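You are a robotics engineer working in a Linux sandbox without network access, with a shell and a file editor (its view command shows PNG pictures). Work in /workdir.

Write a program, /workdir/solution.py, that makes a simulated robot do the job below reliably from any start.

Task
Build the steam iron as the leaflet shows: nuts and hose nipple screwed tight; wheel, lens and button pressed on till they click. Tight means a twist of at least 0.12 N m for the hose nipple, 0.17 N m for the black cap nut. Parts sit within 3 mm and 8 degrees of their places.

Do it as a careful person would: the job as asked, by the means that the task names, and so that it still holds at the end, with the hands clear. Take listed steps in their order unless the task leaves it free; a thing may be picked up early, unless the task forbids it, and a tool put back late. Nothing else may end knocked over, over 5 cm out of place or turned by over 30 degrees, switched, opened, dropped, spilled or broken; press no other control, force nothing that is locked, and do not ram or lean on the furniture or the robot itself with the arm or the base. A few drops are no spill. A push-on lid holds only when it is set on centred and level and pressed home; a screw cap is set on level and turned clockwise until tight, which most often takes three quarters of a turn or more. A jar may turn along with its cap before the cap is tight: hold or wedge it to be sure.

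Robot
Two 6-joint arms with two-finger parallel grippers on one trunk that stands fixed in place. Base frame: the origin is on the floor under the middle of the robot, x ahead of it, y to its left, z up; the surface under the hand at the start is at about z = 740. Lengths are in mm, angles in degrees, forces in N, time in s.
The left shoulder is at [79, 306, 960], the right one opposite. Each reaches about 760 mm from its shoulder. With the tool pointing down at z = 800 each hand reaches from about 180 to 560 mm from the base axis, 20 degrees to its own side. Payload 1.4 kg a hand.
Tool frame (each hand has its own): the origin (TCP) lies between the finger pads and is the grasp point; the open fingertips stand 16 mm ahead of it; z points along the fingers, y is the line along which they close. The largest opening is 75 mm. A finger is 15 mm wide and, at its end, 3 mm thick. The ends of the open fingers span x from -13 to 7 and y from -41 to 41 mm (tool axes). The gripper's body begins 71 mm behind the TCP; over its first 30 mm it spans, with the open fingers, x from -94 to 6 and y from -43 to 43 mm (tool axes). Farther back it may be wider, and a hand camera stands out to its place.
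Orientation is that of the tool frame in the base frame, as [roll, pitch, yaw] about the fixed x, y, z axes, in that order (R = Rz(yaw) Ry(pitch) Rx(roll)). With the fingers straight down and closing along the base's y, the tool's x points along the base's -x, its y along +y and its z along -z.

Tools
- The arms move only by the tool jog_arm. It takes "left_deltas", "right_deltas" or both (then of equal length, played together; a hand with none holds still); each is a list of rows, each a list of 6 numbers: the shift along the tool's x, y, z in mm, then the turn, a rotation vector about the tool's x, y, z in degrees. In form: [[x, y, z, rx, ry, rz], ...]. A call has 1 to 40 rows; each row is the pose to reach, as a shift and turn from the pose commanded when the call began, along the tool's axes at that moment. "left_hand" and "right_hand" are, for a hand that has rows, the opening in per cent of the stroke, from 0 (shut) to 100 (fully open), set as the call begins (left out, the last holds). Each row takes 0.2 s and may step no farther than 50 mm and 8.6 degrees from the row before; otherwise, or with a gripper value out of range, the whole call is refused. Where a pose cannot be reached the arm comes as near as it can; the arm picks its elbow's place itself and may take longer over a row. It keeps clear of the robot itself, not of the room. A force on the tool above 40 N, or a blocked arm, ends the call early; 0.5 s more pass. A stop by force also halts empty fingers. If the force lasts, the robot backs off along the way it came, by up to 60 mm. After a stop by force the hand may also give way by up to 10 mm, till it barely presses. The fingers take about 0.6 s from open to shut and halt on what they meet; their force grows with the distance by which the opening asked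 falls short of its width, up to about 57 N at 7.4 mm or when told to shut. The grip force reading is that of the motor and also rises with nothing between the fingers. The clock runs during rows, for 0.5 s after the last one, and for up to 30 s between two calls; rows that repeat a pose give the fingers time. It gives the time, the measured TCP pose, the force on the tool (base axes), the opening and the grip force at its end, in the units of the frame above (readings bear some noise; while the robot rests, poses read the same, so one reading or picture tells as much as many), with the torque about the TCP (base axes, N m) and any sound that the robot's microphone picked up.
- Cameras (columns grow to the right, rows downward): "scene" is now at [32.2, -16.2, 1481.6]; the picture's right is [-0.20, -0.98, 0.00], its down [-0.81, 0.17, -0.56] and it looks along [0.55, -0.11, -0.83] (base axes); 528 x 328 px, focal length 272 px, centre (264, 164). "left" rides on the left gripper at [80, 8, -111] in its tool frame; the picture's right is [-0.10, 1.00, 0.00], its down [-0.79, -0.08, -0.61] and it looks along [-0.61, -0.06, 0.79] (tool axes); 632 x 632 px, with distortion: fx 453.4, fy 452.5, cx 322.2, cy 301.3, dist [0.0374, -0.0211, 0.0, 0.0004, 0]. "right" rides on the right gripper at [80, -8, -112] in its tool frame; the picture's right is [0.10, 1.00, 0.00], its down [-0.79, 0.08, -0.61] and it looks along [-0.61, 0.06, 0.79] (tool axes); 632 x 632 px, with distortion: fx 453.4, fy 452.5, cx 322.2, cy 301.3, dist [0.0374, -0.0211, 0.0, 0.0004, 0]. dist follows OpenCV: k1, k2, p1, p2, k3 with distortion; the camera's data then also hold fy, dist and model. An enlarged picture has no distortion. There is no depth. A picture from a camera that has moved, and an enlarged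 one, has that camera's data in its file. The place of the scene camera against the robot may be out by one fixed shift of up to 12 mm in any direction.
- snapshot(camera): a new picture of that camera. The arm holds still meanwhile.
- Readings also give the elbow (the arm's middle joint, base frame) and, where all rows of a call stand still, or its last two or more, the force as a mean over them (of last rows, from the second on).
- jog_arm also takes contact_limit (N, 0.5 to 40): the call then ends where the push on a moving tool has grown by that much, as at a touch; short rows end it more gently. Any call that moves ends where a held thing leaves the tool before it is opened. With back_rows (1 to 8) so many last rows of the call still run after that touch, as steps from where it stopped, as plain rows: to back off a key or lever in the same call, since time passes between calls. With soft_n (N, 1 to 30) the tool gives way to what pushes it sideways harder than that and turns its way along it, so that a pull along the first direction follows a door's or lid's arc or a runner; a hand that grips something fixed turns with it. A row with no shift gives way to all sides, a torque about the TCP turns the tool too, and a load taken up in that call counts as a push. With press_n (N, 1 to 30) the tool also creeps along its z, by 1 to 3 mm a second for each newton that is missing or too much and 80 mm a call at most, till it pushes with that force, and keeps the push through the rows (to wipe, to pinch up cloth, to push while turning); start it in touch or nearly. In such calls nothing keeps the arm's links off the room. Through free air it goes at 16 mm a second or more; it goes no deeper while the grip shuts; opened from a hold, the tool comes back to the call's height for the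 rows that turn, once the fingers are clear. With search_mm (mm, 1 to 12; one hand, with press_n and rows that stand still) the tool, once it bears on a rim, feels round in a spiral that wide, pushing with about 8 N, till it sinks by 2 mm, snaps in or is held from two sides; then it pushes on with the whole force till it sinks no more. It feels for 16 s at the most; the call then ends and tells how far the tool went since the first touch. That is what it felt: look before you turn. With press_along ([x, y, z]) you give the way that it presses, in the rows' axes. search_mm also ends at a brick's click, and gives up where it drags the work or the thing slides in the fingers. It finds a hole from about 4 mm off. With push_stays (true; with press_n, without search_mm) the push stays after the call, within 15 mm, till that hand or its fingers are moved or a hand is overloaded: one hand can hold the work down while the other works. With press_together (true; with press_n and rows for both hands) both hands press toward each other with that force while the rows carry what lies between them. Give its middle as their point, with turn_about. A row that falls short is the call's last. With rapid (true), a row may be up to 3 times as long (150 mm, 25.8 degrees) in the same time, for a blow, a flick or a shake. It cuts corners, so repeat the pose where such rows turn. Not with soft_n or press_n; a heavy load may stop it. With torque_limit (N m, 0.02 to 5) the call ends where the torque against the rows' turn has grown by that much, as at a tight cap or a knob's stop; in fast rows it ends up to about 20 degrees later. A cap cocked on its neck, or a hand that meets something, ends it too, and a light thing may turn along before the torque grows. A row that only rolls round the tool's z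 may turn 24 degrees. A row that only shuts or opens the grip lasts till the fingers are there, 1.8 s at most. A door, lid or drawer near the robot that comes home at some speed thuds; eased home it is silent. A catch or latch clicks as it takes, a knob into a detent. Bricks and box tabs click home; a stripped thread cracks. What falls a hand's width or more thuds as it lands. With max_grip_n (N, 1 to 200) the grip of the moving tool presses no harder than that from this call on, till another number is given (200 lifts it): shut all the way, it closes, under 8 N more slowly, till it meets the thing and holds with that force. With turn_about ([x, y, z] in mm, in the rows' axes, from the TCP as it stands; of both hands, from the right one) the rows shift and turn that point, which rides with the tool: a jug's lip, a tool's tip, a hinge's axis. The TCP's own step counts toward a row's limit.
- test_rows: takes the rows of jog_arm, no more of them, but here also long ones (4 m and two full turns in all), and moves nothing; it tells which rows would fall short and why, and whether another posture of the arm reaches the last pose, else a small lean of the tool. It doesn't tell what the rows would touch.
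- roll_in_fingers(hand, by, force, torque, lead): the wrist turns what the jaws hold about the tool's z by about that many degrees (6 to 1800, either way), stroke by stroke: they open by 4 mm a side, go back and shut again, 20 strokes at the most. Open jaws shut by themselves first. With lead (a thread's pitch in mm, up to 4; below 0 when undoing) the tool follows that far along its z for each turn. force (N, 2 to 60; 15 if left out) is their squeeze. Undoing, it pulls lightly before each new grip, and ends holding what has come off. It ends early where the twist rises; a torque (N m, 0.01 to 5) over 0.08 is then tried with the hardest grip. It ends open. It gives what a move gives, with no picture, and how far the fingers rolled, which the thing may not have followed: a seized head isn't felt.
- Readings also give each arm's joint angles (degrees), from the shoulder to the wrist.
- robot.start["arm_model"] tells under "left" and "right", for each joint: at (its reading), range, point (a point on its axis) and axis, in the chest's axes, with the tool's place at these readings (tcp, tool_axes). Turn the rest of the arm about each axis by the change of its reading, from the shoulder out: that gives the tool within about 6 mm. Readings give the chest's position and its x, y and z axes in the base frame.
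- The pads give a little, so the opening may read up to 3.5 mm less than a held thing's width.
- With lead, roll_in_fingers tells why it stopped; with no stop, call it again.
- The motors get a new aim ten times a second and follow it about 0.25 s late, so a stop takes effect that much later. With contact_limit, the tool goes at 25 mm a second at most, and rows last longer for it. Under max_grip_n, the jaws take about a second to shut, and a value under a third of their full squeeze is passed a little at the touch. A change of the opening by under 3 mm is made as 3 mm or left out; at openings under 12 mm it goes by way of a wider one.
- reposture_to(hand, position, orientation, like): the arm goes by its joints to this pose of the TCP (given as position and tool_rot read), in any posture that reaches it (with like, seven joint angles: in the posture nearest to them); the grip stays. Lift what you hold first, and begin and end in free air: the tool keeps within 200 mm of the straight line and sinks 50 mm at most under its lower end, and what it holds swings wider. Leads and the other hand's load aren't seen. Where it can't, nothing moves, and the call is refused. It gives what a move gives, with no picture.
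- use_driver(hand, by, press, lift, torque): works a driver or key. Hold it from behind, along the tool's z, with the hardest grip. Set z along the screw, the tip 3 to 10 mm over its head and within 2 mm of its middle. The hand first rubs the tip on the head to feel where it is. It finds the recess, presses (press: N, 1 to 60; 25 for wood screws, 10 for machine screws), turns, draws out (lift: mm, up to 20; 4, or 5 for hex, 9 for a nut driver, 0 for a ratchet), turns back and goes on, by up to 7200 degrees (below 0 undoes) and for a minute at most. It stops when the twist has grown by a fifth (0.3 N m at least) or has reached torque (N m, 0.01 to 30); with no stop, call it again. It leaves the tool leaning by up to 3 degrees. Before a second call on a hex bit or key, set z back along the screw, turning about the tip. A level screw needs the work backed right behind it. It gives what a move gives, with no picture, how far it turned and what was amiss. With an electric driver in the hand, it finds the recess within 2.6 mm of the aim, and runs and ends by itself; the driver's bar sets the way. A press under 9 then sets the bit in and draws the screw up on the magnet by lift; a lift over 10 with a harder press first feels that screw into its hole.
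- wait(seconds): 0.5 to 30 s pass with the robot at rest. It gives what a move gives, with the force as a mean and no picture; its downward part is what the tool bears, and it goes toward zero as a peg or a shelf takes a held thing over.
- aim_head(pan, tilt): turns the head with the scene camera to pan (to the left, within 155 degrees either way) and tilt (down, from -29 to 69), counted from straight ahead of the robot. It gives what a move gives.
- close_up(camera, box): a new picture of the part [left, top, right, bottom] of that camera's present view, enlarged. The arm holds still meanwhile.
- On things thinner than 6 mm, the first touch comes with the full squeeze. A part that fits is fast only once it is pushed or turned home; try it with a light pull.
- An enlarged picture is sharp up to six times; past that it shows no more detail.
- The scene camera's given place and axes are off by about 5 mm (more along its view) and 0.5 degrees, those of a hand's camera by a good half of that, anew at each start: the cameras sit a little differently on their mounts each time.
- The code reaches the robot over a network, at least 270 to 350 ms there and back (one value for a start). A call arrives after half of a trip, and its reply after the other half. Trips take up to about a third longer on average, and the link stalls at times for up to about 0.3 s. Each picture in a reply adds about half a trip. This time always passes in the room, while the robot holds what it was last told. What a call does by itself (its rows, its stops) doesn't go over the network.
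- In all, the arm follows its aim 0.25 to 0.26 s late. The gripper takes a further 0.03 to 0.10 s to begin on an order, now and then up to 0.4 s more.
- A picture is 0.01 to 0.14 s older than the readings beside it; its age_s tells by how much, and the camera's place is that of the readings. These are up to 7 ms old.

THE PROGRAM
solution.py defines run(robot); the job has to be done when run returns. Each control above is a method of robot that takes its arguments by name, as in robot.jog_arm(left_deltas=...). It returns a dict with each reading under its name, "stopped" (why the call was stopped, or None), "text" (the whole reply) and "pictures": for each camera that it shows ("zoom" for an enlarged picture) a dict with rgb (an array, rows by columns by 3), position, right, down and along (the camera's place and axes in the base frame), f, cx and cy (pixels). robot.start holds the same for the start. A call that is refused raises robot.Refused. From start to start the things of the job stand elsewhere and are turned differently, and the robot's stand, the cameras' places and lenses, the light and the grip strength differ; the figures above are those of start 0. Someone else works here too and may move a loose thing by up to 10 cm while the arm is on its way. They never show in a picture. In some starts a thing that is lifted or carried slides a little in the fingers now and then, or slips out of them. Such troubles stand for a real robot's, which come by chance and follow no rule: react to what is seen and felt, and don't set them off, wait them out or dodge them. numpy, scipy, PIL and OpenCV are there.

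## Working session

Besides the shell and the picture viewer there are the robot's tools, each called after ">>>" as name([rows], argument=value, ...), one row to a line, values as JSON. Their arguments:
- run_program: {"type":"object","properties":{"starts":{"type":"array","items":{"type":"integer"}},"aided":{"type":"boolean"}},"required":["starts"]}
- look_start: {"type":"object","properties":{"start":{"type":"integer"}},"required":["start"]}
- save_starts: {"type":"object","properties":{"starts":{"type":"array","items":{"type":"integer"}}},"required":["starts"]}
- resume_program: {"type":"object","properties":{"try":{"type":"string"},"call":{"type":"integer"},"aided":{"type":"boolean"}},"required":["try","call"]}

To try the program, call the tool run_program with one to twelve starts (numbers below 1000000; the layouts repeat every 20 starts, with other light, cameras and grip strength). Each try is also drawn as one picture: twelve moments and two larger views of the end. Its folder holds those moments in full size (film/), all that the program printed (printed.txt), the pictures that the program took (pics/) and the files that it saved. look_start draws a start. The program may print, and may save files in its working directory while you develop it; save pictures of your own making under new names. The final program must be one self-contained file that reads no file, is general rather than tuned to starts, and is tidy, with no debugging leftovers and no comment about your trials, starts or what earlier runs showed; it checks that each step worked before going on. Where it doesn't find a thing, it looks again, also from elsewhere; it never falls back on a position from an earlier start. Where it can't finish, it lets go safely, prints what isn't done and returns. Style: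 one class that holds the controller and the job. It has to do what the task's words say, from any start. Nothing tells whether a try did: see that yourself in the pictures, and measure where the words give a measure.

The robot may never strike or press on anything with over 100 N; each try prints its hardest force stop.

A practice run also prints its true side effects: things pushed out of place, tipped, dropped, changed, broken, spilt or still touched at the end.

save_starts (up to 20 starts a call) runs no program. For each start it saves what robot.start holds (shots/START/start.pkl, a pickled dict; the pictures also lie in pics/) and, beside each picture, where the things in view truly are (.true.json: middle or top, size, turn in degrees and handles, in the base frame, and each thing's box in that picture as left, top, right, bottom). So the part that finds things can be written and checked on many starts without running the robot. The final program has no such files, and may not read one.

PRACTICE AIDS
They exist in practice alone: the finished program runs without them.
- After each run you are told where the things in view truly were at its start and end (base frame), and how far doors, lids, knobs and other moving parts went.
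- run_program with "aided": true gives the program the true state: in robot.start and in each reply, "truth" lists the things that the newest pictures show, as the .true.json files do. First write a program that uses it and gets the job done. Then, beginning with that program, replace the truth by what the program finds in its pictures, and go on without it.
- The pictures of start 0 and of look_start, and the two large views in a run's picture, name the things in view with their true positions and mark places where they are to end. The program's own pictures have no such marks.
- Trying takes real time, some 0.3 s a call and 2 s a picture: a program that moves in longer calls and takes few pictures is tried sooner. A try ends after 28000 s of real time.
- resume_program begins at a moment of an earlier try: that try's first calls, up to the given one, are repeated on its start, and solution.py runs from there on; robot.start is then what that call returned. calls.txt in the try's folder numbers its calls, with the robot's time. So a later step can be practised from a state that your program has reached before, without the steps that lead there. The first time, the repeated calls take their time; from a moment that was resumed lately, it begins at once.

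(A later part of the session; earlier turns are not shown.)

```bash
cd /workdir && wc -l src/*.py && ls runs | tail -20 && cat mk.sh res.sh && uptime
```

```text
   166 src/a_geom.py
    92 src/b_shapes.py
   260 src/c_vision.py
    33 src/d_gripper.py
    62 src/e_parts.py
   199 src/f_survey.py
   170 src/g_plan.py
   124 src/g_rescue.py
  1208 src/h_robot.py
   198 src/z_dev.py
  2512 total
019_start11
019_start17
019_start3
019_start8
020_start11
020_start17
020_start3
020_start8
021_start100
021_start101
021_start102
021_start104
021_start106
021_start109
021_start110
021_start112
021_start114
021_start115
021_start116
021_start118
#!/bin/bash
# ./mk.sh -> dev build ; ./mk.sh final -> clean build
cd /workdir
if [ "$1" = final ]; then cat src/[a-y]_*.py | grep -v '#dev$' > solution.py; else cat src/[a-z]_*.py > solution.py; [ -n "$1" ] && echo "$1" >> solution.py; fi
python3 -c "import ast;ast.parse(open('solution.py').read())" && wc -l solution.py
#!/bin/bash
# ./res.sh "python text" run:start:step ...   -> dev build with those states embedded
cd /workdir; ./mk.sh "$1"; shift
python3 - "$@" <<'P'
import sys,glob,base64,zlib
out=[]
for a in sys.argv[1:]:
    r,s,k=a.split(':')
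    f=sorted(glob.glob(f'runs/{int(r):03d}_start{s}/state_{int(k):02d}_c*.pkl'),key=lambda f:int(f.split('_c')[-1][:-4]))[-1]; print(f)
    out.append(base64.b64encode(zlib.compress(open(f,'rb').read())).decode())
open('solution.py','a').write('\nSTATES = %r\n'%out)
P
 06:15:15 up 20:44,  0 users,  load average: 0.01, 0.00, 0.00
```

```bash
cd /workdir && cat src/h_robot.py
```

```text
# ----------------------------------------------------------------------------- the controller and the job

CLEAR = STUD_TOP + 20
# How far a part that would hide the iron is held to the side while the iron is sought.
ASIDE = {'cover': 95, 'handle': 45}
# Where a part is aimed, from its seat, in one trial after the other, and how much of the earlier misses is made up for.
TRIALS = ((0, 0, 0), (0, 0, 0.6), (0, 0, 0), (0, 0, 0.9), (0.8, 0, 0.3), (-0.4, 0.7, 0.3), (-0.4, -0.7, 0.3))
# The force in N that takes a part home, by the way that its step ends.
PUSH = {'snap': 24, 'push': 16, 'screw': 4}
# For each joint: how far it trails its command, how far it hangs off it, and its play against the motor.
FRICTION = np.radians([[0.62, 0], [1.3, -0.22], [0.87, -0.19], [0.84, 0], [0.85, 0], [0.77, 0]])
PLAY = np.radians([0.18, 0.03, 0.03, 0.1, 0.11, 0.07])
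# With the elbow below this angle the arm follows its command less well.
STRETCHED = np.radians(42)
# The weight of the heavier parts in N, and how far each joint gives under a N mm.
WEIGHT = {'element': 1.4, 'plate': 1.9, 'cover': 2.7, 'handle': 0.6}
GIVE = 1e-3 / np.array([80, 80, 80, 10, 10, 10])
# The most that friction in the wrist adds to the reading of a twist, in N m.
WRIST_DRAG = 0.17
# The readings' error: a pose that holds only nearby, offsets of the joints, and a shift of the whole arm.
NEARBY = spread(1.2, 1.2, 1.2, 0.35, 0.35, 0.35)
ERROR = block_diag(NEARBY, np.radians(1.6) ** 2 * np.eye(6), np.diag([100.0, 100.0, 9.0]))


class IronBuilder:
    def __init__(self, robot):
        self.robot, self.reading = robot, robot.start
        self.command = {hand: self.read(hand) for hand in SIDE}
        self.angles = {hand: joints(hand, self.read(hand)) for hand in SIDE}
        self.error, self.error_doubt = {}, {}
        self.doubt_readings()
        self.friction = {hand: FRICTION.copy() for hand in SIDE}
        self.friction_doubt = {hand: np.tile(np.radians(0.18) ** 2 * np.eye(2), (6, 1, 1)) for hand in SIDE}
        self.frames, self.shapes, self.doubts = {}, {}, {}
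        self.fixtures, self.views = [(ROBOT, np.eye(4))], {}
        self.edge = self.top = self.bare = None
        self.parked, self.watching, self.unladen, self.hold = set(), set(), {}, None
        self.disturbed, self.trouble_at = set(), np.array([400.0, 0.0, TABLE])
        self.done, self.snapped, self.let_go_at = 0, False, 0.0

    # ------------------------------------------------------------------------- the arms

    def call(self, tool, **arguments):
        reply = getattr(self.robot, tool)(**arguments)
        self.snapped |= re.search('heard:.*(snap|click)', reply['text']) is not None
        if 'left_position' in reply:
            self.reading = reply
            for hand in SIDE:
                motors = joints(hand, self.read(hand))
                self.angles[hand] = self.angles[hand].clip(motors - PLAY, motors + PLAY)
        return reply

    def read(self, hand):
        R = Rotation.from_euler('xyz', self.reading[hand + '_tool_rot'], degrees=True)
        return pose(self.reading[hand + '_position'], R.as_matrix())

    def width(self, hand):
        return self.reading[hand + '_gripper_width']

    def doubt_readings(self):
        for hand in SIDE:
            self.error[hand], self.error_doubt[hand] = np.zeros(len(ERROR)), ERROR.copy()

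    def tool(self, hand, error=None):
        """Where the tool truly is, as far as the readings' error is known."""
        error = self.error[hand] if error is None else error
        return pose(error[12:]) @ nudged(forward(hand, self.angles[hand] + error[6:12]), error[:6])

    def aim(self, hand, T):
        """What the joints read when the tool is truly at T."""
        error, T = self.error[hand], np.array(T)
        T[..., :3, 3] -= error[:3] + error[12:]
        T[..., :3, :3] = Rotation.from_rotvec(-error[3:6]).as_matrix() @ T[..., :3, :3]
        return joints(hand, T) - error[6:12]

    def effort(self, hand, T):
        return strain(self.aim(hand, T))

    def sag(self, hand, angles):
        """How far the joints give under what the hand holds."""
        return sum(WEIGHT.get(kind_of(name), 0) * slopes(lambda q: forward(hand, q) @ self.frames[name][1], angles)[2]
                   for name in self.carried(hand)) * GIVE

    def resync(self, hand):
        """Makes the command known again after a call that chose its own end."""
        angles = self.angles[hand] + self.friction[hand][:, 1] + self.sag(hand, self.angles[hand])
        T = forward(hand, angles.clip(JOINT_LOW - 0.05, JOINT_HIGH + 0.05))
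        self.command[hand] = self.read(hand)
        with contextlib.suppress(self.robot.Refused):
            self.call('reposture_to', hand=hand, position=T[:3, 3].tolist(),
                      orientation=Rotation.from_matrix(T[:3, :3]).as_euler('xyz', degrees=True).tolist())
            self.command[hand] = T

    def jog(self, hand, poses, opening=None, **options):
        """Commands these poses, a row each, and gives the last reply."""
        rows, last = [], self.command[hand]
        for T in poses:
            change = gap(last, T)
            rows += [nudged(last, share * change) for share in np.linspace(0, 1, int(span(change) / 48) + 2)[1:]]
            last = T
        if opening is not None:
            options[hand + '_hand'] = float(np.clip(opening / 0.75, 0, 100))
        for first in range(0, len(rows), 40):
            twists = [pose_twist(inverse(self.command[hand]) @ T) for T in rows[first:first + 40]]
            options[hand + '_deltas'] = [np.r_[t[:3], np.degrees(t[3:])].round(3).tolist() for t in twists]
            reply = self.call('jog_arm', **options)
            self.command[hand] = rows[first + len(twists) - 1]
            if 'out of reach' in reply['text']:
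                reply = dict(reply, stopped='out of reach')
            if reply['stopped']:
                self.resync(hand)
                break
        self.parked.discard(hand)
        self.watching.discard(hand)
        return reply

    def drive(self, hand, goals, opening=None, learn=True, **options):
        """Takes the joints through their goals, leading each by its friction band."""
        band, hang = self.friction[hand].T
        start = self.angles[hand]
        reached, sense, commands = start, np.zeros(6), []
        for goal in goals:
            driven = np.abs(goal - reached) > np.where((goal - reached) * sense > 0, 0, np.radians(0.12))
            self.angles[hand] = np.where(driven & ((goal - reached) * sense < 0), reached, self.angles[hand])
            sense = np.where(driven, np.sign(goal - reached), sense)
            reached = np.where(driven, goal, reached)
            commands.append(forward(hand, reached + sense * band + hang + self.sag(hand, reached)))
        reply = self.jog(hand, commands + commands[-1:], opening, **options)
        if learn and not reply['stopped'] and reached[2] > STRETCHED:
            lag = joints(hand, self.command[hand]) - self.angles[hand] - self.sag(hand, reached)
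            for k in np.flatnonzero(np.abs(reached - goals[max(len(goals) - 4, 0)] if len(goals) > 3 else reached - start) > np.radians(0.5)):
                sight, doubt = np.array([sense[k], 1.0]), self.friction_doubt[hand][k]
                variance = sight @ doubt @ sight + np.radians(0.2) ** 2
                gain, bound = doubt @ sight / variance, 2 * np.sqrt(variance)
                self.friction[hand][k] += gain * np.clip(lag[k] - sight @ self.friction[hand][k], -bound, bound)
                doubt += np.diag(np.radians([0.02, 0.04]) ** 2) - np.outer(gain, sight @ doubt)
        return reply

    def follow(self, hand, *legs, speed=42.0, last=1.5, opening=None, **options):
        """Runs along legs of true poses and slows down between them."""
        goals = []
        for leg in legs:
            path = self.aim(hand, leg)
            goals += paced(hand, path.clip(JOINT_LOW - 0.03, JOINT_HIGH + 0.03), speed, last if leg is legs[-1] else 8.0)
        reply = self.drive(hand, goals, opening, **options)
        if reply['stopped']:
            raise RuntimeError('the %s arm was stopped: %s' % (hand, reply['stopped']))
        return reply

    def move(self, hand, goal, **options):
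        return self.follow(hand, line(self.tool(hand), goal), **options)

    def miss(self, hand, goal, point, long=False, swinging=False):
        """The weighted error of a point that rides with the tool, and how the joints change it.

        With swinging, it is the error that is left once the shoulder has taken the point to the goal's height.
        """
        J = slopes(lambda angles: forward(hand, angles) @ pose(point), self.angles[hand])
        if swinging:
            J[:2] -= np.outer(J[:2, 1] / J[2, 1], J[2])
        J *= np.array([1, 1, 0.15 if swinging else 0.45, 20, 20, 48 if long else 4])[:, None]
        return J @ (self.aim(hand, goal) - self.angles[hand]), J

    def settle(self, hand, goal, tolerance, *measure):
        """Corrects what friction left over, with those joints that do it best."""
        short = np.zeros(6)
        for _ in range(5):
            miss, J = self.miss(hand, goal, *measure)
            if np.linalg.norm(miss) < tolerance:
                return
            scatter = (J ** 2).sum(0) * np.radians([0.1, 0.18, 0.25, 0.18, 0.13, 0.14]) ** 2
            ways = []
            for chosen in map(np.array, list(itertools.product((False, True), repeat=6))[1:]):
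                step = np.zeros(6)
                step[chosen] = np.linalg.solve(J[:, chosen].T @ J[:, chosen] + 300 * np.eye(chosen.sum()), miss @ J[:, chosen])
                step = (self.angles[hand] + step).clip(JOINT_LOW - 0.03, JOINT_HIGH + 0.03) - self.angles[hand]
                ways.append((((miss - J @ step) ** 2).sum() + 0.6 * scatter[chosen].sum() + 300 * step @ step, step))
            step = min(ways, key=lambda way: way[0])[1]
            run_up = np.sign(step) * np.maximum(np.abs(step), np.radians(0.55))
            shares = (0.6, 0.3, 0) if np.allclose(run_up, step) else (1, 1, 0.6, 0.3, 0)
            end = self.angles[hand] + step + short * (short * step > 0)
            self.drive(hand, [end - share * run_up for share in shares])
            if end[2] < STRETCHED:
                short = np.where(step, end - self.angles[hand], short).clip(-0.02, 0.02)

    def carried(self, hand):
        return [name for name in self.shapes if self.frames[name][0] == hand]

    def aloft(self, hand, T, height, fits=lambda T: True):
        """T raised to a height, and drawn in as far as it takes for the arm to reach it and for it to fit."""
        T = lifted(T, max(height - T[2, 3], 0))
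        inward = pose(-4 * unit((T[:3, 3] - arm_base(hand)) * [1, 1, 0]))
        for _ in range(60):
            if self.aim(hand, T)[2] > JOINT_LOW[2] and fits(T):
                break
            T = inward @ T
        return T

    def route(self, hand, goal):
        """The legs of a way up, over everything, past the leaflet and down to the goal."""
        bulk = np.vstack([gripper_shape(75)['skin']]
                         + [apply(self.frames[name][1], self.shapes[name]['skin']) for name in self.carried(hand)])
        tall = solid_world([body for body in self.fixtures if body[0] is LEAFLET] or [(ROBOT, np.eye(4))])['solids']
        start = self.tool(hand)
        height = TABLE + CLEAR - min((bulk @ T[2, :3]).min() for T in (start, goal))
        up, down = ([self.aloft(hand, T, z) for z in np.linspace(T[2, 3], max(height, T[2, 3]), 20)] for T in (start, goal))
        over = [self.aloft(hand, forward(hand, q), height, lambda T: distance(tall, apply(T, bulk), 15) >= 15)
                for q in np.linspace(joints(hand, up[-1]), joints(hand, down[-1]), 40)]
        over = up[-1:] + over + down[-1:]
        return [leg for leg in (up, over, down[::-1]) if leg is over or span(gap(leg[0], leg[-1])) > 1]

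    def travel(self, hand, goal, opening=None):
        for other in set(SIDE) - self.parked - {hand}:
            self.park(other)
        self.follow(hand, *self.route(hand, goal), opening=opening)
        self.renew_nearby(hand)

    def renew_nearby(self, hand):
        """Drops that part of the readings' error which held only where the hand was."""
        self.error[hand][:6] = self.error_doubt[hand][:6] = self.error_doubt[hand][:, :6] = 0
        self.error_doubt[hand][:6, :6] = NEARBY

    def park(self, hand):
        """Takes an arm out of the other's way and out of the head camera's view."""
        self.follow(hand, *self.route(hand, tool_pose((130, 590 * SIDE[hand], 950), np.radians(70) * SIDE[hand])), last=8.0)
        self.parked.add(hand)

    def rise(self, hand, height):
        T = self.tool(hand)
        self.follow(hand, [self.aloft(hand, T, z) for z in np.linspace(T[2, 3], height, 20)], speed=25.0, last=5.0)

    def push(self, hand, force, **options):
        """Pushes straight down for a moment."""
        self.call('jog_arm', press_n=force, press_along=(-self.read(hand)[2, :3]).tolist(), **options,
                  **{hand + '_deltas': [[0] * 6] * 10})
        self.resync(hand)

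    def set_fingers(self, hand, opening):
        self.jog(hand, [self.command[hand]], opening)

    def relax(self, hand):
        """Stops pushing."""
        self.drive(hand, [self.angles[hand]])

    def open_fingers(self, hand, opening):
        self.friction[hand], self.friction_doubt[hand] = self.unladen.pop(hand, (self.friction[hand], self.friction_doubt[hand]))
        self.relax(hand)
        self.set_fingers(hand, opening)

    # ------------------------------------------------------------------------- the eyes

    def where(self, name):
        return world_pose(self.frames, name)

    def add(self, name, parent, T, doubt):
        self.frames[name], self.shapes[name], self.doubts[name] = (parent, T), SHAPES[kind_of(name)], doubt

    def forget(self, name):
        del self.frames[name], self.shapes[name], self.doubts[name]
        self.disturbed.discard(name)

    def loose(self):
        return [name for name in self.shapes if self.frames[name][0] is None and name != IRON]

    def assembly(self):
        return [name for name in self.shapes if IRON in lineage(self.frames, name)]

    def world(self, without=()):
        """Everything that stands on the table, as one shape."""
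        return solid_world(self.fixtures + [(shape, self.where(name)) for name, shape in self.shapes.items()
                                            if name not in without and self.frames[name][0] not in SIDE])

    def tray_under(self, point):
        for shape, T in self.fixtures:
            if shape is TRAY and (np.abs(apply(inverse(T), point)[:2]) < (160, 133)).all():
                return T
        return None

    def floor(self, point):
        return TABLE if self.tray_under(point) is None else TRAY_FLOOR

    def find_mount(self, hand):
        """Places a hand's camera on its tool by the fingers that it sees."""
        picture, camera = self.robot.start['pictures'][hand], hand + ' camera'
< truncated lines 287-930 >
...lf, hand, name):
        """Brings a held part over its seat, lines it up by sight and puts it on."""
        kind, seat, entry, ending = STEPS[self.done]
        (spin, drop), long, way_in = self.choose_spin(hand, name), kind in LONG, entry - seat[2]

        def at(height, shift=(0, 0)):
            return self.where(IRON) @ pose(self.seat() + (*shift, height)) @ spins(kind)[spin] @ inverse(self.frames[name][1])

        def hovering(shift):
            return swung(hand, at(way_in, shift), 6)

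        def mouth():
            return apply(self.frames[name][1], (0, 0, STUD_TOP - entry if kind == 'cover' else 0))

        def sighting():
            spot = apply(self.tool(hand), mouth()) - UP * 45 * (kind == 'cover')
            return hand, [IRON, name], spot, 1.8 if long else 3.0

        def gone_in():
            self.relax(hand)
            self.look(*sighting())
            self.log('entered', kind, way_in - self.height(name), self.offsets(name).round(1).tolist(), self.snapped)  #dev
            deep = way_in - self.height(name) > (4.5 if ending == 'slide' else 2.5)
            return self.snapped or deep and np.linalg.norm(self.offsets(name)[:, :2], axis=1).max() < 3 + 1.5 * long

        top, aside = CLEAR - seat[2], ASIDE.get(kind, 0)
        for _ in range(2):
            self.travel(hand, min(at(top, (0, aside)), at(top, (0, -aside)), key=lambda T: self.effort(hand, T)))
            if not self.look(hand, [IRON, name]):
                self.find(hand, [IRON, name], (apply(self.where(IRON), seat) + self.where(name)[:3, 3]) / 2, 1.8)
            better, drop = self.choose_spin(hand, name, spin)
            if better == spin:
                break
            self.log('other spin', spin, better)  #dev
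            spin = better
        if aside:
            self.move(hand, lifted(self.tool(hand), max(top - self.offsets(name)[:, 2].min(), 0)))
        self.move(hand, at(top), speed=25.0)
        if top > way_in + 30:
            self.settle(hand, at(top), 2.5, mouth(), long)
        depth, misses, self.snapped = max(way_in - 12, -2), [], False
        for attempt, (x, y, share) in enumerate(TRIALS):
            bias = -share * np.mean(misses, 0).clip(-2.5, 2.5) if misses else np.zeros(2)
            if attempt:
                self.move(hand, lifted(self.tool(hand), way_in + 4 - self.offsets(name)[:, 2].min()), speed=6.0)
            if attempt > 1 or kind == 'cover':
                self.call_witness(hand)
            self.move(hand, hovering(bias + (x, y)), speed=14.0)
            for count, tolerance in enumerate((1.2, 0.55, 0.55, 0.7, 0.9)[attempt > 0:]):
                self.settle(hand, hovering(bias + (x, y)), tolerance, mouth(), long, True)
                self.find(*sighting())
                miss = np.linalg.norm(self.miss(hand, hovering(bias + (x, y)), mouth(), long, True)[0])
                self.log('hover', kind, miss, self.offsets(name).round(1).tolist(), bias)  #dev
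                if miss > 9 and count:
                    raise RuntimeError('something keeps the %s from its seat' % kind)
                if miss < min(tolerance + 0.25, 0.8):
                    break
            start = self.tool(hand)
            arc = [swung(hand, start, rise) for rise in np.linspace(0, at(way_in - 2)[2, 3] - start[2, 3], 4)]
            self.follow(hand, arc + line(arc[-1], at(depth, bias)), speed=3.0, learn=False)
            if gone_in():
                break
            misses.append(self.offsets(name)[:, :2].mean(0) - bias - (x, y))
            if ending in ('snap', 'push') and np.linalg.norm(self.offsets(name)[0, :2]) < 1.3:
                self.move(hand, at(depth), speed=3.0, learn=False)
                self.push(hand, PUSH[ending])
            elif (attempt % 3 == 2 or ending == 'push') and not long and lean_of(start) > np.radians(150):
                self.move(hand, at(depth), speed=3.0, learn=False)
                self.push(hand, 8, search_mm=4)
                self.move(hand, at(depth), speed=3.0, learn=False)
            else:
                continue
            if gone_in():
                break
        else:
            raise RuntimeError('the %s did not go on' % kind)
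        if ending == 'slide':
            for _ in range(3):
                with contextlib.suppress(RuntimeError):
                    self.move(hand, at(drop - 1), speed=5.0, learn=False, contact_limit=22)
                if self.height(name) < drop + 6:
                    break
                self.relax(hand)
                self.look(*sighting())
        elif ending != 'lay':
            self.push(hand, 10 if ending == 'snap' and self.snapped else PUSH[ending])
        self.log('seated', kind, self.height(name), self.snapped)  #dev
        self.let_go_at = self.height(name)
        place = pose(self.seat() + UP * (ending == 'screw') * self.height(name)) @ spins(kind)[spin]
        self.forget(name)
        self.add(name, IRON, place, spread(0.5, 0.5, 1.2, 0.2, 0.2, 0.6 * long))
        self.open_fingers(hand, opening_for(self.width(hand) + 1, 3.5))

    def sweep(self, hand, name, point, width):
        """The longest clockwise run of yaws at which an upright tool fits about a point of a part on the iron."""
        centre, world = apply(self.where(name), point), self.world([name])
        yaws = bearing(hand, centre) + np.radians(np.arange(120, -121, -7.5))
        tools = np.array([tool_pose(centre, yaw) for yaw in yaws])
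        return yaws[longest_run([effort < 2.5 and effort + crowding(T, width, world, TABLE) < 3.5
                                 for T, effort in zip(tools, self.effort(hand, tools))])]

    def come_to(self, name, point, width):
        """Brings the fingers of the hand that can turn most about a point of a part there; gives it and its yaws."""
        sweeps = {hand: self.sweep(hand, name, point, width) for hand in SIDE}
        hand = max(SIDE, key=lambda hand: len(sweeps[hand]) * (1 if hand in self.parked else 1.4))
        if not len(sweeps[hand]):
            raise RuntimeError('the %s cannot be reached on the iron' % kind_of(name))

        def goal(height):
            T = tool_pose(apply(self.where(name), point), np.median(sweeps[hand]))
            return self.aloft(hand, T, T[2, 3] + height)

        if np.linalg.norm(gap(self.tool(hand), goal(0))[:3]) > 6 or lean_of(self.tool(hand)) < np.radians(175):
            self.travel(hand, goal(TABLE + CLEAR + 25 - goal(0)[2, 3]), width)
            for height in (25, 0):
                self.find(hand, [IRON])
                self.move(hand, goal(height), speed=14.0)
                self.settle(hand, goal(height), 1.2, PAD)
        return hand, sweeps[hand]

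    def tighten(self, name):
        """Turns a part clockwise till it resists with more than the twist that is asked, also in a new grip."""
        kind = kind_of(name)
        point, width = holds(kind)[0][0][:3, 3], holds(kind)[1][0]
        hand, yaws = self.come_to(name, point, opening_for(width, 4))
        if len(yaws) < 5:
            raise RuntimeError('there is no room to turn the %s' % kind)

        def tools():
            return np.array([tool_pose(apply(self.where(name), point), yaw) for yaw in yaws])

        squeeze, resisted = 5.5, False
        for _ in range(450 // len(yaws)):
            here = np.argmin([span(gap(self.tool(hand), T)) for T in tools()])
            back = paced(hand, self.aim(hand, [self.tool(hand), *tools()[here::-1]]), 46.0, 3.0)
            self.drive(hand, [self.angles[hand]] * 4 + back, opening_for(width, 4))
            self.doubts[IRON] = self.doubts[IRON] + spread(1, 1, 0, 0, 0, 1)
            self.doubts[name] = self.doubts[name] + spread(0, 0, 0.6, 0, 0, 0)
            self.find(hand, [IRON, name])
            self.settle(hand, tools()[0], 1.2, PAD)
            self.set_fingers(hand, width - squeeze)
            goals, twists = self.aim(hand, lifted(tools(), -2)), []
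            for stage in np.split(goals, range(4, len(goals) - 2, 6)):
                reply = self.drive(hand, list(stage), learn=False)
                if reply['stopped'] or self.width(hand) < width - 3:
                    raise RuntimeError('the fingers lost the %s' % kind)
                twists.append(reply[hand + '_ft_torque'][2] - WRIST_DRAG)
                if twists[-1] > TIGHT[kind]:
                    break
            self.log('stroke', kind, 7.5 * len(yaws), 'h', self.height(name), np.array(twists) + WRIST_DRAG, 'lag', np.degrees(stage[-1] - self.angles[hand])[5], 'w', self.width(hand), reply[hand + '_gripper_force'])  #dev
            if resisted and twists[0] > TIGHT[kind]:
                self.open_fingers(hand, opening_for(width, 4))
                return hand
            resisted = twists[-1] > TIGHT[kind]
            if np.median(twists) > 0.03:
                squeeze = 9.0
        raise RuntimeError('the %s did not get tight' % kind)

    def tamp(self, name):
        """Presses on a part with the tips of the shut fingers."""
        point = (24 * (kind_of(name) in LONG), 0, self.shapes[name]['skin'][:, 2].max() + 20)
        hand, _ = self.come_to(name, point, 0)
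        self.push(hand, 30 if STEPS[self.done][3] == 'snap' else 15)
        return hand

    def inspect(self, hand, name):
        """Draws back and looks at a part on its seat, from other places too if need be."""
        self.rise(hand, TABLE + CLEAR + 20)
        centre, seated = apply(self.where(IRON), self.seat()), level(self.seat(), yaw_of(self.frames[name][1]))
        doubt = spread(0.6, 0.6, 0.7 if STEPS[self.done][3] in ('lay', 'slide') else 1.5, 0.2, 0.2, 0.6 * (kind_of(name) in LONG))
        stuck, seen_from = lifted(seated, self.let_go_at), []
        for _ in range(3):
            for T in (seated, stuck)[:1 + (self.let_go_at > 6)]:
                self.add(name, IRON, T, doubt)
                if self.look(hand, [IRON, name], self.where(name)[:3, 3], 1.8 if kind_of(name) in LONG else 3.0):
                    self.log('check', name, self.height(name), self.frames[name][1][:2, 3] - STEPS[self.done][1][:2], self.snapped)  #dev
                    return
            self.add(name, IRON, seated, doubt)
            tools = [T for T in self.viewpoints(hand, centre, TABLE + CLEAR + 45 - centre[2], (0, 13, 24))
                     if all(span(gap(T, other)) > 300 for other in seen_from)]
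            if not tools or len(seen_from) == 2:
                break
            seen_from.append(tools[0])
            self.travel(hand, tools[0], 60)
        if self.look(hand, [IRON], centre):
            self.forget(name)
        raise RuntimeError('the %s is not seen on its seat' % kind_of(name))

    def do_step(self):
        """Does what is still to be done for the present step, and checks it."""
        kind, seat, _, ending = STEPS[self.done]
        if not any(map(self.carried, SIDE)) and len(self.assembly()) == self.done + 1:
            if self.done == 0 or not np.isfinite(list(self.puttings(self.done, self.where(IRON)[None]).values())).any():
                self.shift_iron()
            if self.done == 0:
                self.gather()
        name = self.part_for(self.done)
        if self.frames[name][0] is None:
            self.fetch(name)
        hand = self.frames[name][0]
        if hand in SIDE:
            self.mount(hand, name)
        elif ending != 'screw':
            hand = self.tamp(name)
        if ending == 'screw':
            hand = self.tighten(name)
        for tamped in range(3):
            hand = self.tamp(name) if tamped else hand
            self.inspect(hand, name)
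            if self.height(name) < 3.5 and (self.snapped or ending != 'snap' or tamped == 2):
                T = self.frames[name][1]
                place = level(seat + np.r_[(T[:2, 3] - seat[:2]).clip(-1.5, 1.5), 0], yaw_of(T))
                return self.add(name, IRON, place, spread(0.7, 0.7, 0.3, 0.1, 0.1, 0.5 * (kind in LONG)))
        raise RuntimeError('the %s is not home' % kind)

    # ------------------------------------------------------------------------- the job

    def free_hands(self):
        """Opens the hands that hold no loose part, and sets the iron down if it is held."""
        for hand in SIDE:
            for name in self.carried(hand):
                self.frames[hand] = (None, self.tool(hand))
                if name == IRON:
                    self.set_down(hand, IRON, level([*self.where(IRON)[:2, 3], TABLE], yaw_of(self.where(IRON))))
                elif self.width(hand) < 2:
                    self.forget(name)
                    self.trouble_at = self.tool(hand)[:3, 3]
            if hand not in self.parked and not self.carried(hand):
                self.open_fingers(hand, opening_for(self.width(hand), 4))

    def put_aside(self):
        """Sets what is held down on the table."""
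        for hand in SIDE:
            for name in self.carried(hand):
                way = (np.inf,)
                if self.hold is not None:
                    taking = {other: np.full(len(holds(kind_of(name))[0]), np.inf) for other in SIDE}
                    taking[hand][self.hold] = 0
                    way = self.choose_stop(name, taking)
                if not np.isfinite(way[0]):
                    self.hold, way = None, self.choose_release(name, [(0, hand, inverse(self.frames[name][1]), self.width(hand))])
                if np.isfinite(way[0]):
                    self.stop_over(hand, name, way[-1])

    def build(self):
        """Goes through the steps; after a setback it takes stock anew and tries again."""
        setbacks = 0
        self.prepare()
        while self.done < len(STEPS) and setbacks < 7:
            try:
                if setbacks or IRON not in self.shapes:
                    self.free_hands()
                    if setbacks in (3, 5):
                        self.doubt_readings()
                    self.survey()
                    if setbacks in (2, 4):
                        self.disturbed |= set(names_of(KINDS[self.done])) & set(self.loose())
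                    if setbacks and (setbacks % 2 == 0 or self.done == 0 or self.hold is None):
                        self.put_aside()
                self.begin()  #dev
                self.do_step()
                self.done, setbacks = self.done + 1, 0
            except (RuntimeError, self.robot.Refused) as trouble:
                print('Setback:', trouble)
                self.log('SETBACK', self.done, trouble)  #dev
                setbacks += 1
        for action in (self.free_hands, self.put_aside, *(functools.partial(self.park, hand) for hand in sorted(set(SIDE) - self.parked))):
            with contextlib.suppress(RuntimeError, self.robot.Refused):
                action()
        left = KINDS[self.done:]
        print('Not done: ' + ', '.join(left) if left else 'The iron is built.')

    def prepare(self):
        for hand in SIDE:
            self.find_mount(hand)


def run(robot):
    IronBuilder(robot).build()
```

```bash
cd /workdir && sed -n 284,610p src/h_robot.py
```

```text
    def find_mount(self, hand):
        """Places a hand's camera on its tool by the fingers that it sees."""
        picture, camera = self.robot.start['pictures'][hand], hand + ' camera'
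        frames = {hand: (None, np.eye(4)), camera: (hand, inverse(self.read(hand)) @ camera_pose(picture))}
        view = make_view(picture, camera)
        self.frames.update(fit(frames, {hand: finger_outline(self.width(hand))}, [(view, hand)],
                               {camera: spread(3, 3, 3, 0.3, 0.3, 0.3)}, [(view, [hand])])[0])

    def snapshot(self, camera):
        picture = self.call('snapshot', camera=camera)['pictures'][camera]
        self.views[camera] = make_view(picture, camera + ' camera')
        return picture

    def enlarge(self, camera, point, zoom):
        """A close-up about a point."""
        view, size = self.views[camera], self.views[camera]['size']
        corner = (project(view, self.where(view['frame']), point)[0] - size / zoom / 2).clip(0, size - size / zoom)
        return make_view(self.close_up(camera, corner, size / zoom), view['frame'])

    def close_up(self, camera, corner, size):
        return self.call('close_up', camera=camera, box=np.r_[corner, corner + size].round(1).tolist())['pictures']['zoom']

    def in_view(self, view, name):
        uv, local = project(view, self.where(view['frame']), apply(self.where(name), self.shapes[name]['skin']))
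        inside = (uv > 0).all(1) & (uv < view['size']).all(1) & (local[:, 2] > 40) & (local[:, 2] < 1000)
        return inside.mean() > 0.1

    def error_slopes(self, hand):
        """How the tool moves, along its own axes, with each part of the readings' error."""
        back = self.tool(hand)[:3, :3].T
        return block_diag(back, back) @ slopes(lambda error: self.tool(hand, error), self.error[hand])

    def leeway(self, name):
        """How far a body may have been pushed, or have slid in the fingers."""
        parent, T = self.frames[name]
        if parent in SIDE:
            return carried_doubt(inverse(T), spread(3, 0.3, 3, 1, 6, 1))
        yaw = 4 * (kind_of(name) in LONG)
        return spread(1, 1, 4, 1, 1, yaw / 4) if parent else spread(6, 6, 0, 0, 0, yaw)

    def drift(self, name):
        """How far a frame may get from where it was seen, by the next look."""
        if name == 'scene camera':
            return spread(0.6, 0.6, 0.6, 0.05, 0.05, 0.05)
        long, parent = kind_of(name) in LONG, self.frames[name][0]
        if parent is None:
            return spread(0.6, 0.6, 0, 0, 0, 0.3 * long)
        return spread(0.2, 0.2, 0.05, 0.03, 0.03, 0.15 * long) if parent == IRON else spread(0.2, 0.2, 0.2, 0.15, 0.3, 0.15)

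    def look(self, hand, wanted, spot=None, zoom=3.0):
        """Fits the hand and all that it sees to new pictures, and tells whether the wanted bodies were found.

        A spot is also seen enlarged: from the hand, from the head, and from the other hand if that is a witness.
        """
        self.frames.update({arm: (None, self.tool(arm)) for arm in SIDE})
        error, doubt, G = self.error[hand], self.error_doubt[hand], self.error_slopes(hand)
        doubt[:6, :6] += NEARBY / 12
        self.snapshot(hand)
        views, arms = [self.views[hand]], [hand]
        if spot is not None:
            arms += self.watching - {hand}
            views += [self.enlarge(arm, spot, zoom) for arm in arms] + [self.enlarge('scene', spot, 6)]
        priors = {arm: self.error_slopes(arm) @ self.error_doubt[arm] @ self.error_slopes(arm).T for arm in arms}
        shapes = {**self.shapes, **{arm: gripper_shape(round(self.width(arm))) for arm in SIDE}}
        sights = [(view, name) for view in views for name in self.shapes
                  if self.frames[name][0] in (None, IRON, hand) and self.in_view(view, name)]
        searches = []
        for view in views:
            names = sorted((name for seen_in, name in sights if seen_in is view), key=lambda name: -len(shapes[name]['skin']))
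            searches += [(view, [name for name in names if self.frames[name][0] != hand])]
            searches += [(view, [name]) for name in names if view is views[0] and self.frames[name][0] != IRON
                         or self.frames[name][0] == hand and kind_of(name) in LONG]
        trusting = [(view, names) for view, names in searches if names != self.carried(hand)]
        moving = {frame for view, name in sights for frame in lineage(self.frames, name) + [view['frame']]}
        results = []
        for shifted, sought in (((), searches), ((), trusting), (wanted, searches))[::1 if self.carried(hand) else 2]:
            free = {name: self.doubts[name] + (self.leeway(name) if name in shifted else 0)
                    for name in sorted(moving & set(self.doubts))}
            frames, support, doubts = fit(self.frames, shapes, sights, {**priors, **free}, sought)
            shares = [share_found(frames, sights, support, name, hand + ' camera' if name in self.loose() else None)
                      for name in wanted]
            self.note(hand, frames, shapes, sights, support, shares)  #dev
            results.append((min(shares) - 0.03 * bool(shifted), frames, doubts))
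            if min(shares) > 0.6:
                break
        share, frames, doubts = max(results, key=lambda result: result[0])
        if share > 0.43:
            aside = set(self.loose()) - set(wanted)
            self.frames.update({name: frame for name, frame in frames.items() if name not in aside})
            gain = doubt @ G.T @ np.linalg.inv(priors[hand])
            doubt -= gain @ (priors[hand] - doubts[hand]) @ gain.T
            for _ in range(3):
                error += gain @ pose_twist(inverse(self.tool(hand)) @ frames[hand][1])
            self.doubts.update({name: left + self.drift(name) for name, left in doubts.items() if name not in {*SIDE, *aside}})
        return share > 0.43

    def find(self, hand, wanted, spot=None, zoom=3.0):
        closer = apply(self.where(wanted[-1]), self.shapes[wanted[-1]]['skin'].mean(0)), 1.8 if kind_of(wanted[-1]) in LONG else 3.0
        if not (self.look(hand, wanted, spot, zoom) or spot is None and self.look(hand, wanted, *closer)):
            raise RuntimeError('the %s is not seen where it was' % ' or the '.join(map(kind_of, wanted)))

    def viewpoints(self, hand, point, distance, tilts, aside=0):
        """The tool poses that point at a point from a distance, or so far aside of it, the easiest first."""
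        tools = np.array([tool_pose(point, yaw, tilt) @ pose((aside, 0, -distance))
                          for yaw in np.radians(range(0, 360, 10)) for tilt in np.radians(tilts)])
        efforts, world = self.effort(hand, tools) + np.abs(self.aim(hand, tools)[:, 4:]).sum(1) / 4, self.world()
        return [tools[k] for k in np.argsort(efforts)
                if np.isfinite(efforts[k]) and clearance(gripper_shape(75), tools[k], world, 30) >= 30]

    def call_witness(self, hand):
        """Has the other hand watch the iron from the side, while this one works over it."""
        other, = set(SIDE) - {hand}
        centre, gripper = apply(self.where(IRON), (0, 0, STEPS[self.done][2] - 20)), gripper_shape(75)
        busy = solid_world([(gripper, self.tool(hand)), (WORKROOM, self.where(IRON))])
        head_ray = unit((centre - self.where('scene camera')[:3, 3])[:2])

        def cost(T):
            eye = apply(T, self.frames[other + ' camera'][1][:3, 3])
            hidden = blocked(gripper, apply(inverse(self.tool(hand)), eye), apply(inverse(self.tool(hand)), [centre]), 10)
            return self.effort(other, T) + 2 * abs(T[:2, 2] @ head_ray) + 2 * T[2, 2] ** 2 + 5 * hidden[0]

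        tools = [T for distance in (240, 290) for T in self.viewpoints(other, centre, distance, (40, 52))
                 if (T[1, 3] - centre[1]) * SIDE[other] > 100 and clearance(gripper, T, busy, 45) >= 45]
        if tools and other not in self.watching:
            self.log('witness', min(tools, key=cost)[:3, 2:].T, np.degrees(self.aim(other, min(tools, key=cost))))  #dev
            self.follow(other, *self.route(other, min(tools, key=cost)), opening=75)
            self.renew_nearby(other)
            if self.look(other, [IRON], centre, 1.8):
                self.watching.add(other)

    def head_map(self):
        """A map of the table within the arms' reach, from enlarged head pictures."""
        for hand in sorted(set(SIDE) - self.parked):
            self.park(hand)
        self.call('aim_head', pan=0, tilt=58)
        head, size = camera_pose(self.snapshot('scene')), self.views['scene']['size']
        self.frames['scene camera'], self.doubts['scene camera'] = (None, head), spread(7, 7, 7, 0.5, 0.5, 0.5)
        uv = project(self.views['scene'], head, spots((190, 850), (-680, 680), TRAY_FLOOR))[0]
        low, high, tile = uv.min(0).clip(0), uv.max(0).clip(None, size), size / 4
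        counts = np.ceil((high - low) / (tile - 3)).astype(int)
        corners = itertools.product(*(np.linspace(a, b, n) for a, b, n in zip(low, high - tile, counts)))
        return table_map([self.close_up('scene', corner, tile) for corner in corners], head)

    def survey(self):
        """Finds the table's edge, the trays, the leaflet, the iron and the parts that are still loose."""
        view, camera = self.head_map()
        colours = colour_maps(view['image'])
        bench = max(blobs(colours['ground'] > 0.5, 9, 0), key=cv2.contourArea)
        free = cv2.fillConvexPoly(np.zeros(view['image'].shape[:2], np.uint8), cv2.convexHull(bench), 1)
        self.edge = near_edge(bench)
        self.fixtures = [(ROBOT, np.eye(4))] + [(TRAY, T) for T in find_trays(colours, camera[:3, 3])]
        paper = (np.maximum(colours['white'], colours['steel']) > 0.5) & (free > 0)
        for outline in sorted((b for b in blobs(paper, 15, 8000) if b[:, 1].min() < 100), key=len)[-1:]:
            self.fixtures.append((LEAFLET, near_edge(outline)))
            cv2.fillPoly(free, [outline], 0)
        before = [(kind_of(name), self.where(name)[:2, 3]) for name in self.loose() if name not in self.disturbed]
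        first, self.top = IRON not in self.shapes, free.copy()
        for name in self.loose():
            self.forget(name)
        self.find_iron(view, camera, colours, free)
        for kind in SWATCHES:
            names = [name for name in names_of(kind) if name not in self.shapes]
            z = TRAY_FLOOR + RIB_HEIGHT * (kind == 'washer')
            guesses = likely_poses(view, camera, colours, kind, z, free > 0, len(names) + 2) if names else []
            found = sorted((refined(view, camera, kind, T, score, {}) for score, T in guesses), key=lambda found: -found[0])
            self.log('survey', kind, [(round(float(score), 2), T[:2, 3].round().tolist()) for score, T in found]) if names else 0  #dev
            for name, (score, T) in zip(names, found):
                if score > 0.3:
                    paint(free, view, camera, T, SHAPES[kind], 0)
                    self.add_loose(name, T, camera[:3, 3])
        self.disturbed = {name for name in self.loose() if not first and not any(
            kind == kind_of(name) and np.linalg.norm(place - self.where(name)[:2, 3]) < 10 for kind, place in before)}
        self.bare = cv2.blur(np.where(free, colours['ground'], 1) * self.top, (15, 15)) > 0.4

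    def find_iron(self, view, camera, colours, free):
        """Finds the iron by the large parts that it bears, or near where it stood last."""
        fitted = {name: self.frames[name][1] for name in self.assembly() if name != IRON}
        marks = {kind_of(name): T for name, T in fitted.items() if kind_of(name) in ('cover', 'handle')} or {IRON: np.eye(4)}
        guesses = [(0.6, self.where(IRON))] if fitted else []
        for kind, place in marks.items():
            found = likely_poses(view, camera, colours, kind, TABLE + place[2, 3], free > 0, 4)
            guesses += [(0.6 if fitted else score, lifted(T, -place[2, 3])) for score, T in found]
        found = [refined(view, camera, IRON, T, score, fitted) for score, T in guesses]
        self.log('survey iron', [(round(float(score), 2), T[:2, 3].round().tolist(), round(np.degrees(yaw_of(T)))) for score, T in found])  #dev
        score, T = max(found, key=lambda found: found[0], default=(0, None))
        if score < 0.25:
            raise RuntimeError('the iron was not found')
        self.add(IRON, None, T, spread(3, 3, 0.1, 0.05, 0.05, 2))
        for name in self.assembly():
            paint(free, view, camera, self.where(name), self.shapes[name], 0)

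    def add_loose(self, name, T, eye):
        """Takes note of a part that was seen from eye as if it stood in a tray."""
        tray, on_rib = self.tray_under(T[:3, 3]), kind_of(name) == 'washer'
        if tray is None:
            T, on_rib = pose((T[:3, 3] - eye) * (TABLE - T[2, 3]) / (T[2, 3] - eye[2])) @ T, False
        if on_rib:
            self.fixtures.append((RIB, level(T[:3, 3], yaw_of(tray))))
        self.add(name, None, T, spread(3, 3, 4 if on_rib else 0.1, 0.05, 0.05, 2 * (kind_of(name) in LONG)))

    def maps(self):
        """Maps of the table: from the head, then from a hand over the place of the last trouble and over the rest."""
        yield self.head_map()
        places = [self.trouble_at, self.where(IRON)[:3, 3]] + [T[:3, 3] for shape, T in self.fixtures if shape is TRAY]
        for place in places:
            hand = self.approach(np.r_[place[:2], TABLE], 200)
            if hand:
                self.snapshot(hand)
                self.frames[hand] = (None, self.tool(hand))
                picture = self.close_up(hand, np.zeros(2), self.views[hand]['size'])
                view, camera = table_map([picture], self.where(hand + ' camera'))
                seen = view['seen'].astype(np.uint8)
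                paint(seen, view, camera, self.tool(hand), dict(hulls=gripper_shape(75, 0.08)['hulls'][:8]), 0)
                yield dict(view, seen=seen > 0), camera

    def approach(self, point, distance, without=()):
        """Gives the hand that does it with most ease a free view of a point; gives that hand, or None."""
        ways, world = [], self.world(without)
        for hand, extra in itertools.product(SIDE, (0, 50, 110)):
            for T in self.viewpoints(hand, point, distance + extra, (-13, 0, 13, 24, 35), (distance + extra) / 2 - 24)[:60]:
                eye = apply(T, self.frames[hand + ' camera'][1][:3, 3])
                hidden, slant = blocked(world, eye, point + circle(10, 6, 6), 0).mean(), max(unit(eye - point)[2] ** -2, 1.25)
                ways.append((self.effort(hand, T) + extra / 40 + 2 * (hand in self.parked) + 12 * hidden + 4 * slant, hand, T))
        if ways:
            _, hand, T = min(ways, key=lambda way: way[0])
            self.travel(hand, T, 75)
            return hand
        return None

    def search(self, name):
        """Seeks a part that may lie anywhere and anyhow, by its colours, and tells whether it was found."""
        kind, world, refuted = kind_of(name), self.world(), []
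        for view, camera in self.maps():
            colours, eye, found = colour_maps(view['image']), camera[:3, 3], []
            evidence = np.max([colours[tint] for tint in tints_of(kind)], 0) * self.top * view['seen']
            known = np.ones(evidence.shape, np.float32)
            for other in self.shapes:
                if tints_of(kind) & tints_of(kind_of(other)):
                    paint(known, view, camera, self.where(other), self.shapes[other], 0.2)
            for shape, T in self.fixtures:
                if shape is LEAFLET:
                    paint(known, view, camera, T, shape, 0)
            evidence = (evidence * cv2.erode(known, np.ones((9, 9), np.uint8))).astype(np.float32)
            for pixel in peaks(evidence, radius_of(SHAPES[kind]), 8):
                target = map_points(pixel[1], pixel[0])
                floor = support_along(world, eye, np.r_[target[:2], self.floor(target)])
                guesses = covering_poses(view, camera, evidence, kind, pixel, floor)
                found.append((guesses[0][0] - np.linalg.norm((target - self.trouble_at)[:2]) / 2000, guesses))
            self.log('search', name, [(round(float(score), 2), guesses[0][1][:3, 3].round().tolist()) for score, guesses in found])  #dev
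            for score, guesses in sorted(found, key=lambda found: -found[0])[:4]:
                place = apply(guesses[0][1], middle_of(SHAPES[kind]))
                if score > 0.08 and sum(np.linalg.norm(place - other) < 25 for other in refuted) < 2:
                    if self.examine(name, [guess[1:] for guess in guesses[:60]]):
                        return True
                    refuted.append(place)
        return False

    def examine(self, name, guesses):
        """Looks at a loose part from nearby, finds which of the guessed poses it has, and tells whether it is there."""
        kind, shape = kind_of(name), SHAPES[kind_of(name)]
        self.add(name, None, guesses[0][0], resting_doubt(*guesses[0]))
        self.disturbed.discard(name)
        centre, zoom = apply(guesses[0][0], middle_of(shape)), 1.5 if kind in LONG else 2.5
        hand = self.approach(centre, 45 + radius_of(shape), [name])
        if hand:
            self.frames.update({arm: (None, self.tool(arm)) for arm in SIDE})
            self.snapshot(hand)
            views = [self.views[hand], self.enlarge(hand, centre, zoom), self.enlarge('scene', centre, 4)]
            prior = self.error_slopes(hand) @ self.error_doubt[hand] @ self.error_slopes(hand).T
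            self.keep(hand, name, views, guesses, prior)  #dev
            fits = [fit({**self.frames, name: (None, T)}, {**self.shapes, hand: gripper_shape(75)}, [(view, name) for view in views],
                        {hand: prior, name: resting_doubt(T, flat)}, [(view, [name]) for view in views]) for T, flat in guesses]
            shares, counts = np.moveaxis([support for _, support, _ in fits], 2, 0)
            scores = 0.2 + ((shares - 0.2) * counts / (np.median(counts, 0) + 15)).mean(1)
            scores += [0.04 * flat + 0.04 * (T[2, 2] > 0.85) - 0.04 * (T[2, 2] < -0.85 and kind in LONG) for T, flat in guesses]
            T, flat = fits[scores.argmax()][0][name][1], guesses[scores.argmax()][1]
            self.log('examine', name, ['%.2f:%d%s' % (scores[k], np.degrees(lean_of(fits[k][0][name][1])), 'F' * int(guesses[k][1])) for k in np.argsort(-scores)[:9]], T[:3, 2:].T)  #dev
            self.truth_of(name)  #dev
            self.add(name, None, T, resting_doubt(T, flat) / 4)
            if scores.max() > 0.53 and self.look(hand, [name], centre, zoom):
                return True
        self.forget(name)
        return False

    # ------------------------------------------------------------------------- choosing the way

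    def part_for(self, index):
        """The part for a step: the one that is under way, or else the nearest of its kind, set upright if it fell."""
        kind = KINDS[index]
        for _ in range(8):
            names = [name for name in self.shapes if kind_of(name) == kind]
            begun = [name for name in names if self.frames[name][0] in SIDE or name in self.assembly()[index + 1:]]
            loose = sorted((name for name in names if self.frames[name][0] is None), key=lambda name: self.where(name)[0, 3])
            if begun:
                return begun[0]
            if not loose:
                if not self.search(min(set(names_of(kind)) - set(names))):
                    raise RuntimeError('no %s was found' % kind)
                continue
            name, T = loose[0], self.where(loose[0])
            if name in self.disturbed:
                self.trouble_at = middle = apply(T, middle_of(self.shapes[name]))
                floor = np.r_[middle[:2], self.floor(middle)]
                if lean_of(T) < 0.8:
                    self.examine(name, [(lying(self.shapes[name], R, floor), flat) for R, flat in attitudes(kind, [yaw_of(T)])])
                else:
                    self.forget(name)
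            elif lean_of(T) > np.radians(1.5) or T[2, 3] > self.floor(T[:3, 3]) + 14:
                self.set_upright(name)
            else:
                return name
        raise RuntimeError('the %s does not stand upright' % kind)

    def takings(self, name):
        """By hand, hold and spin: the cost of gripping a part where it stands."""
        grips, widths, costs, _ = holds(kind_of(name))
        tools, world, fixtures = self.where(name) @ spins(kind_of(name)) @ grips[:, None], self.world(), self.world(self.shapes)
        efforts = {hand: self.effort(hand, tools) + self.effort(hand, lifted(tools, 12)) for hand in SIDE}
        room = np.full(tools.shape[:2], np.inf)
        for k in zip(*np.nonzero(np.isfinite(np.minimum(*efforts.values())))):
            room[k] = costs[k[0]] + crowding(tools[k], opening_for(widths[k[0]], 5.5), world, TABLE)
            room[k] += crowding(tools[k], widths[k[0]], fixtures, TABLE) if np.isfinite(room[k]) else 0
        return {hand: room + efforts[hand] for hand in SIDE}

    def puttings(self, index, irons):
        """By hand, pose of the iron, hold and spin: the cost of putting a step's part on."""
        tools, costs = seatings(index)
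```

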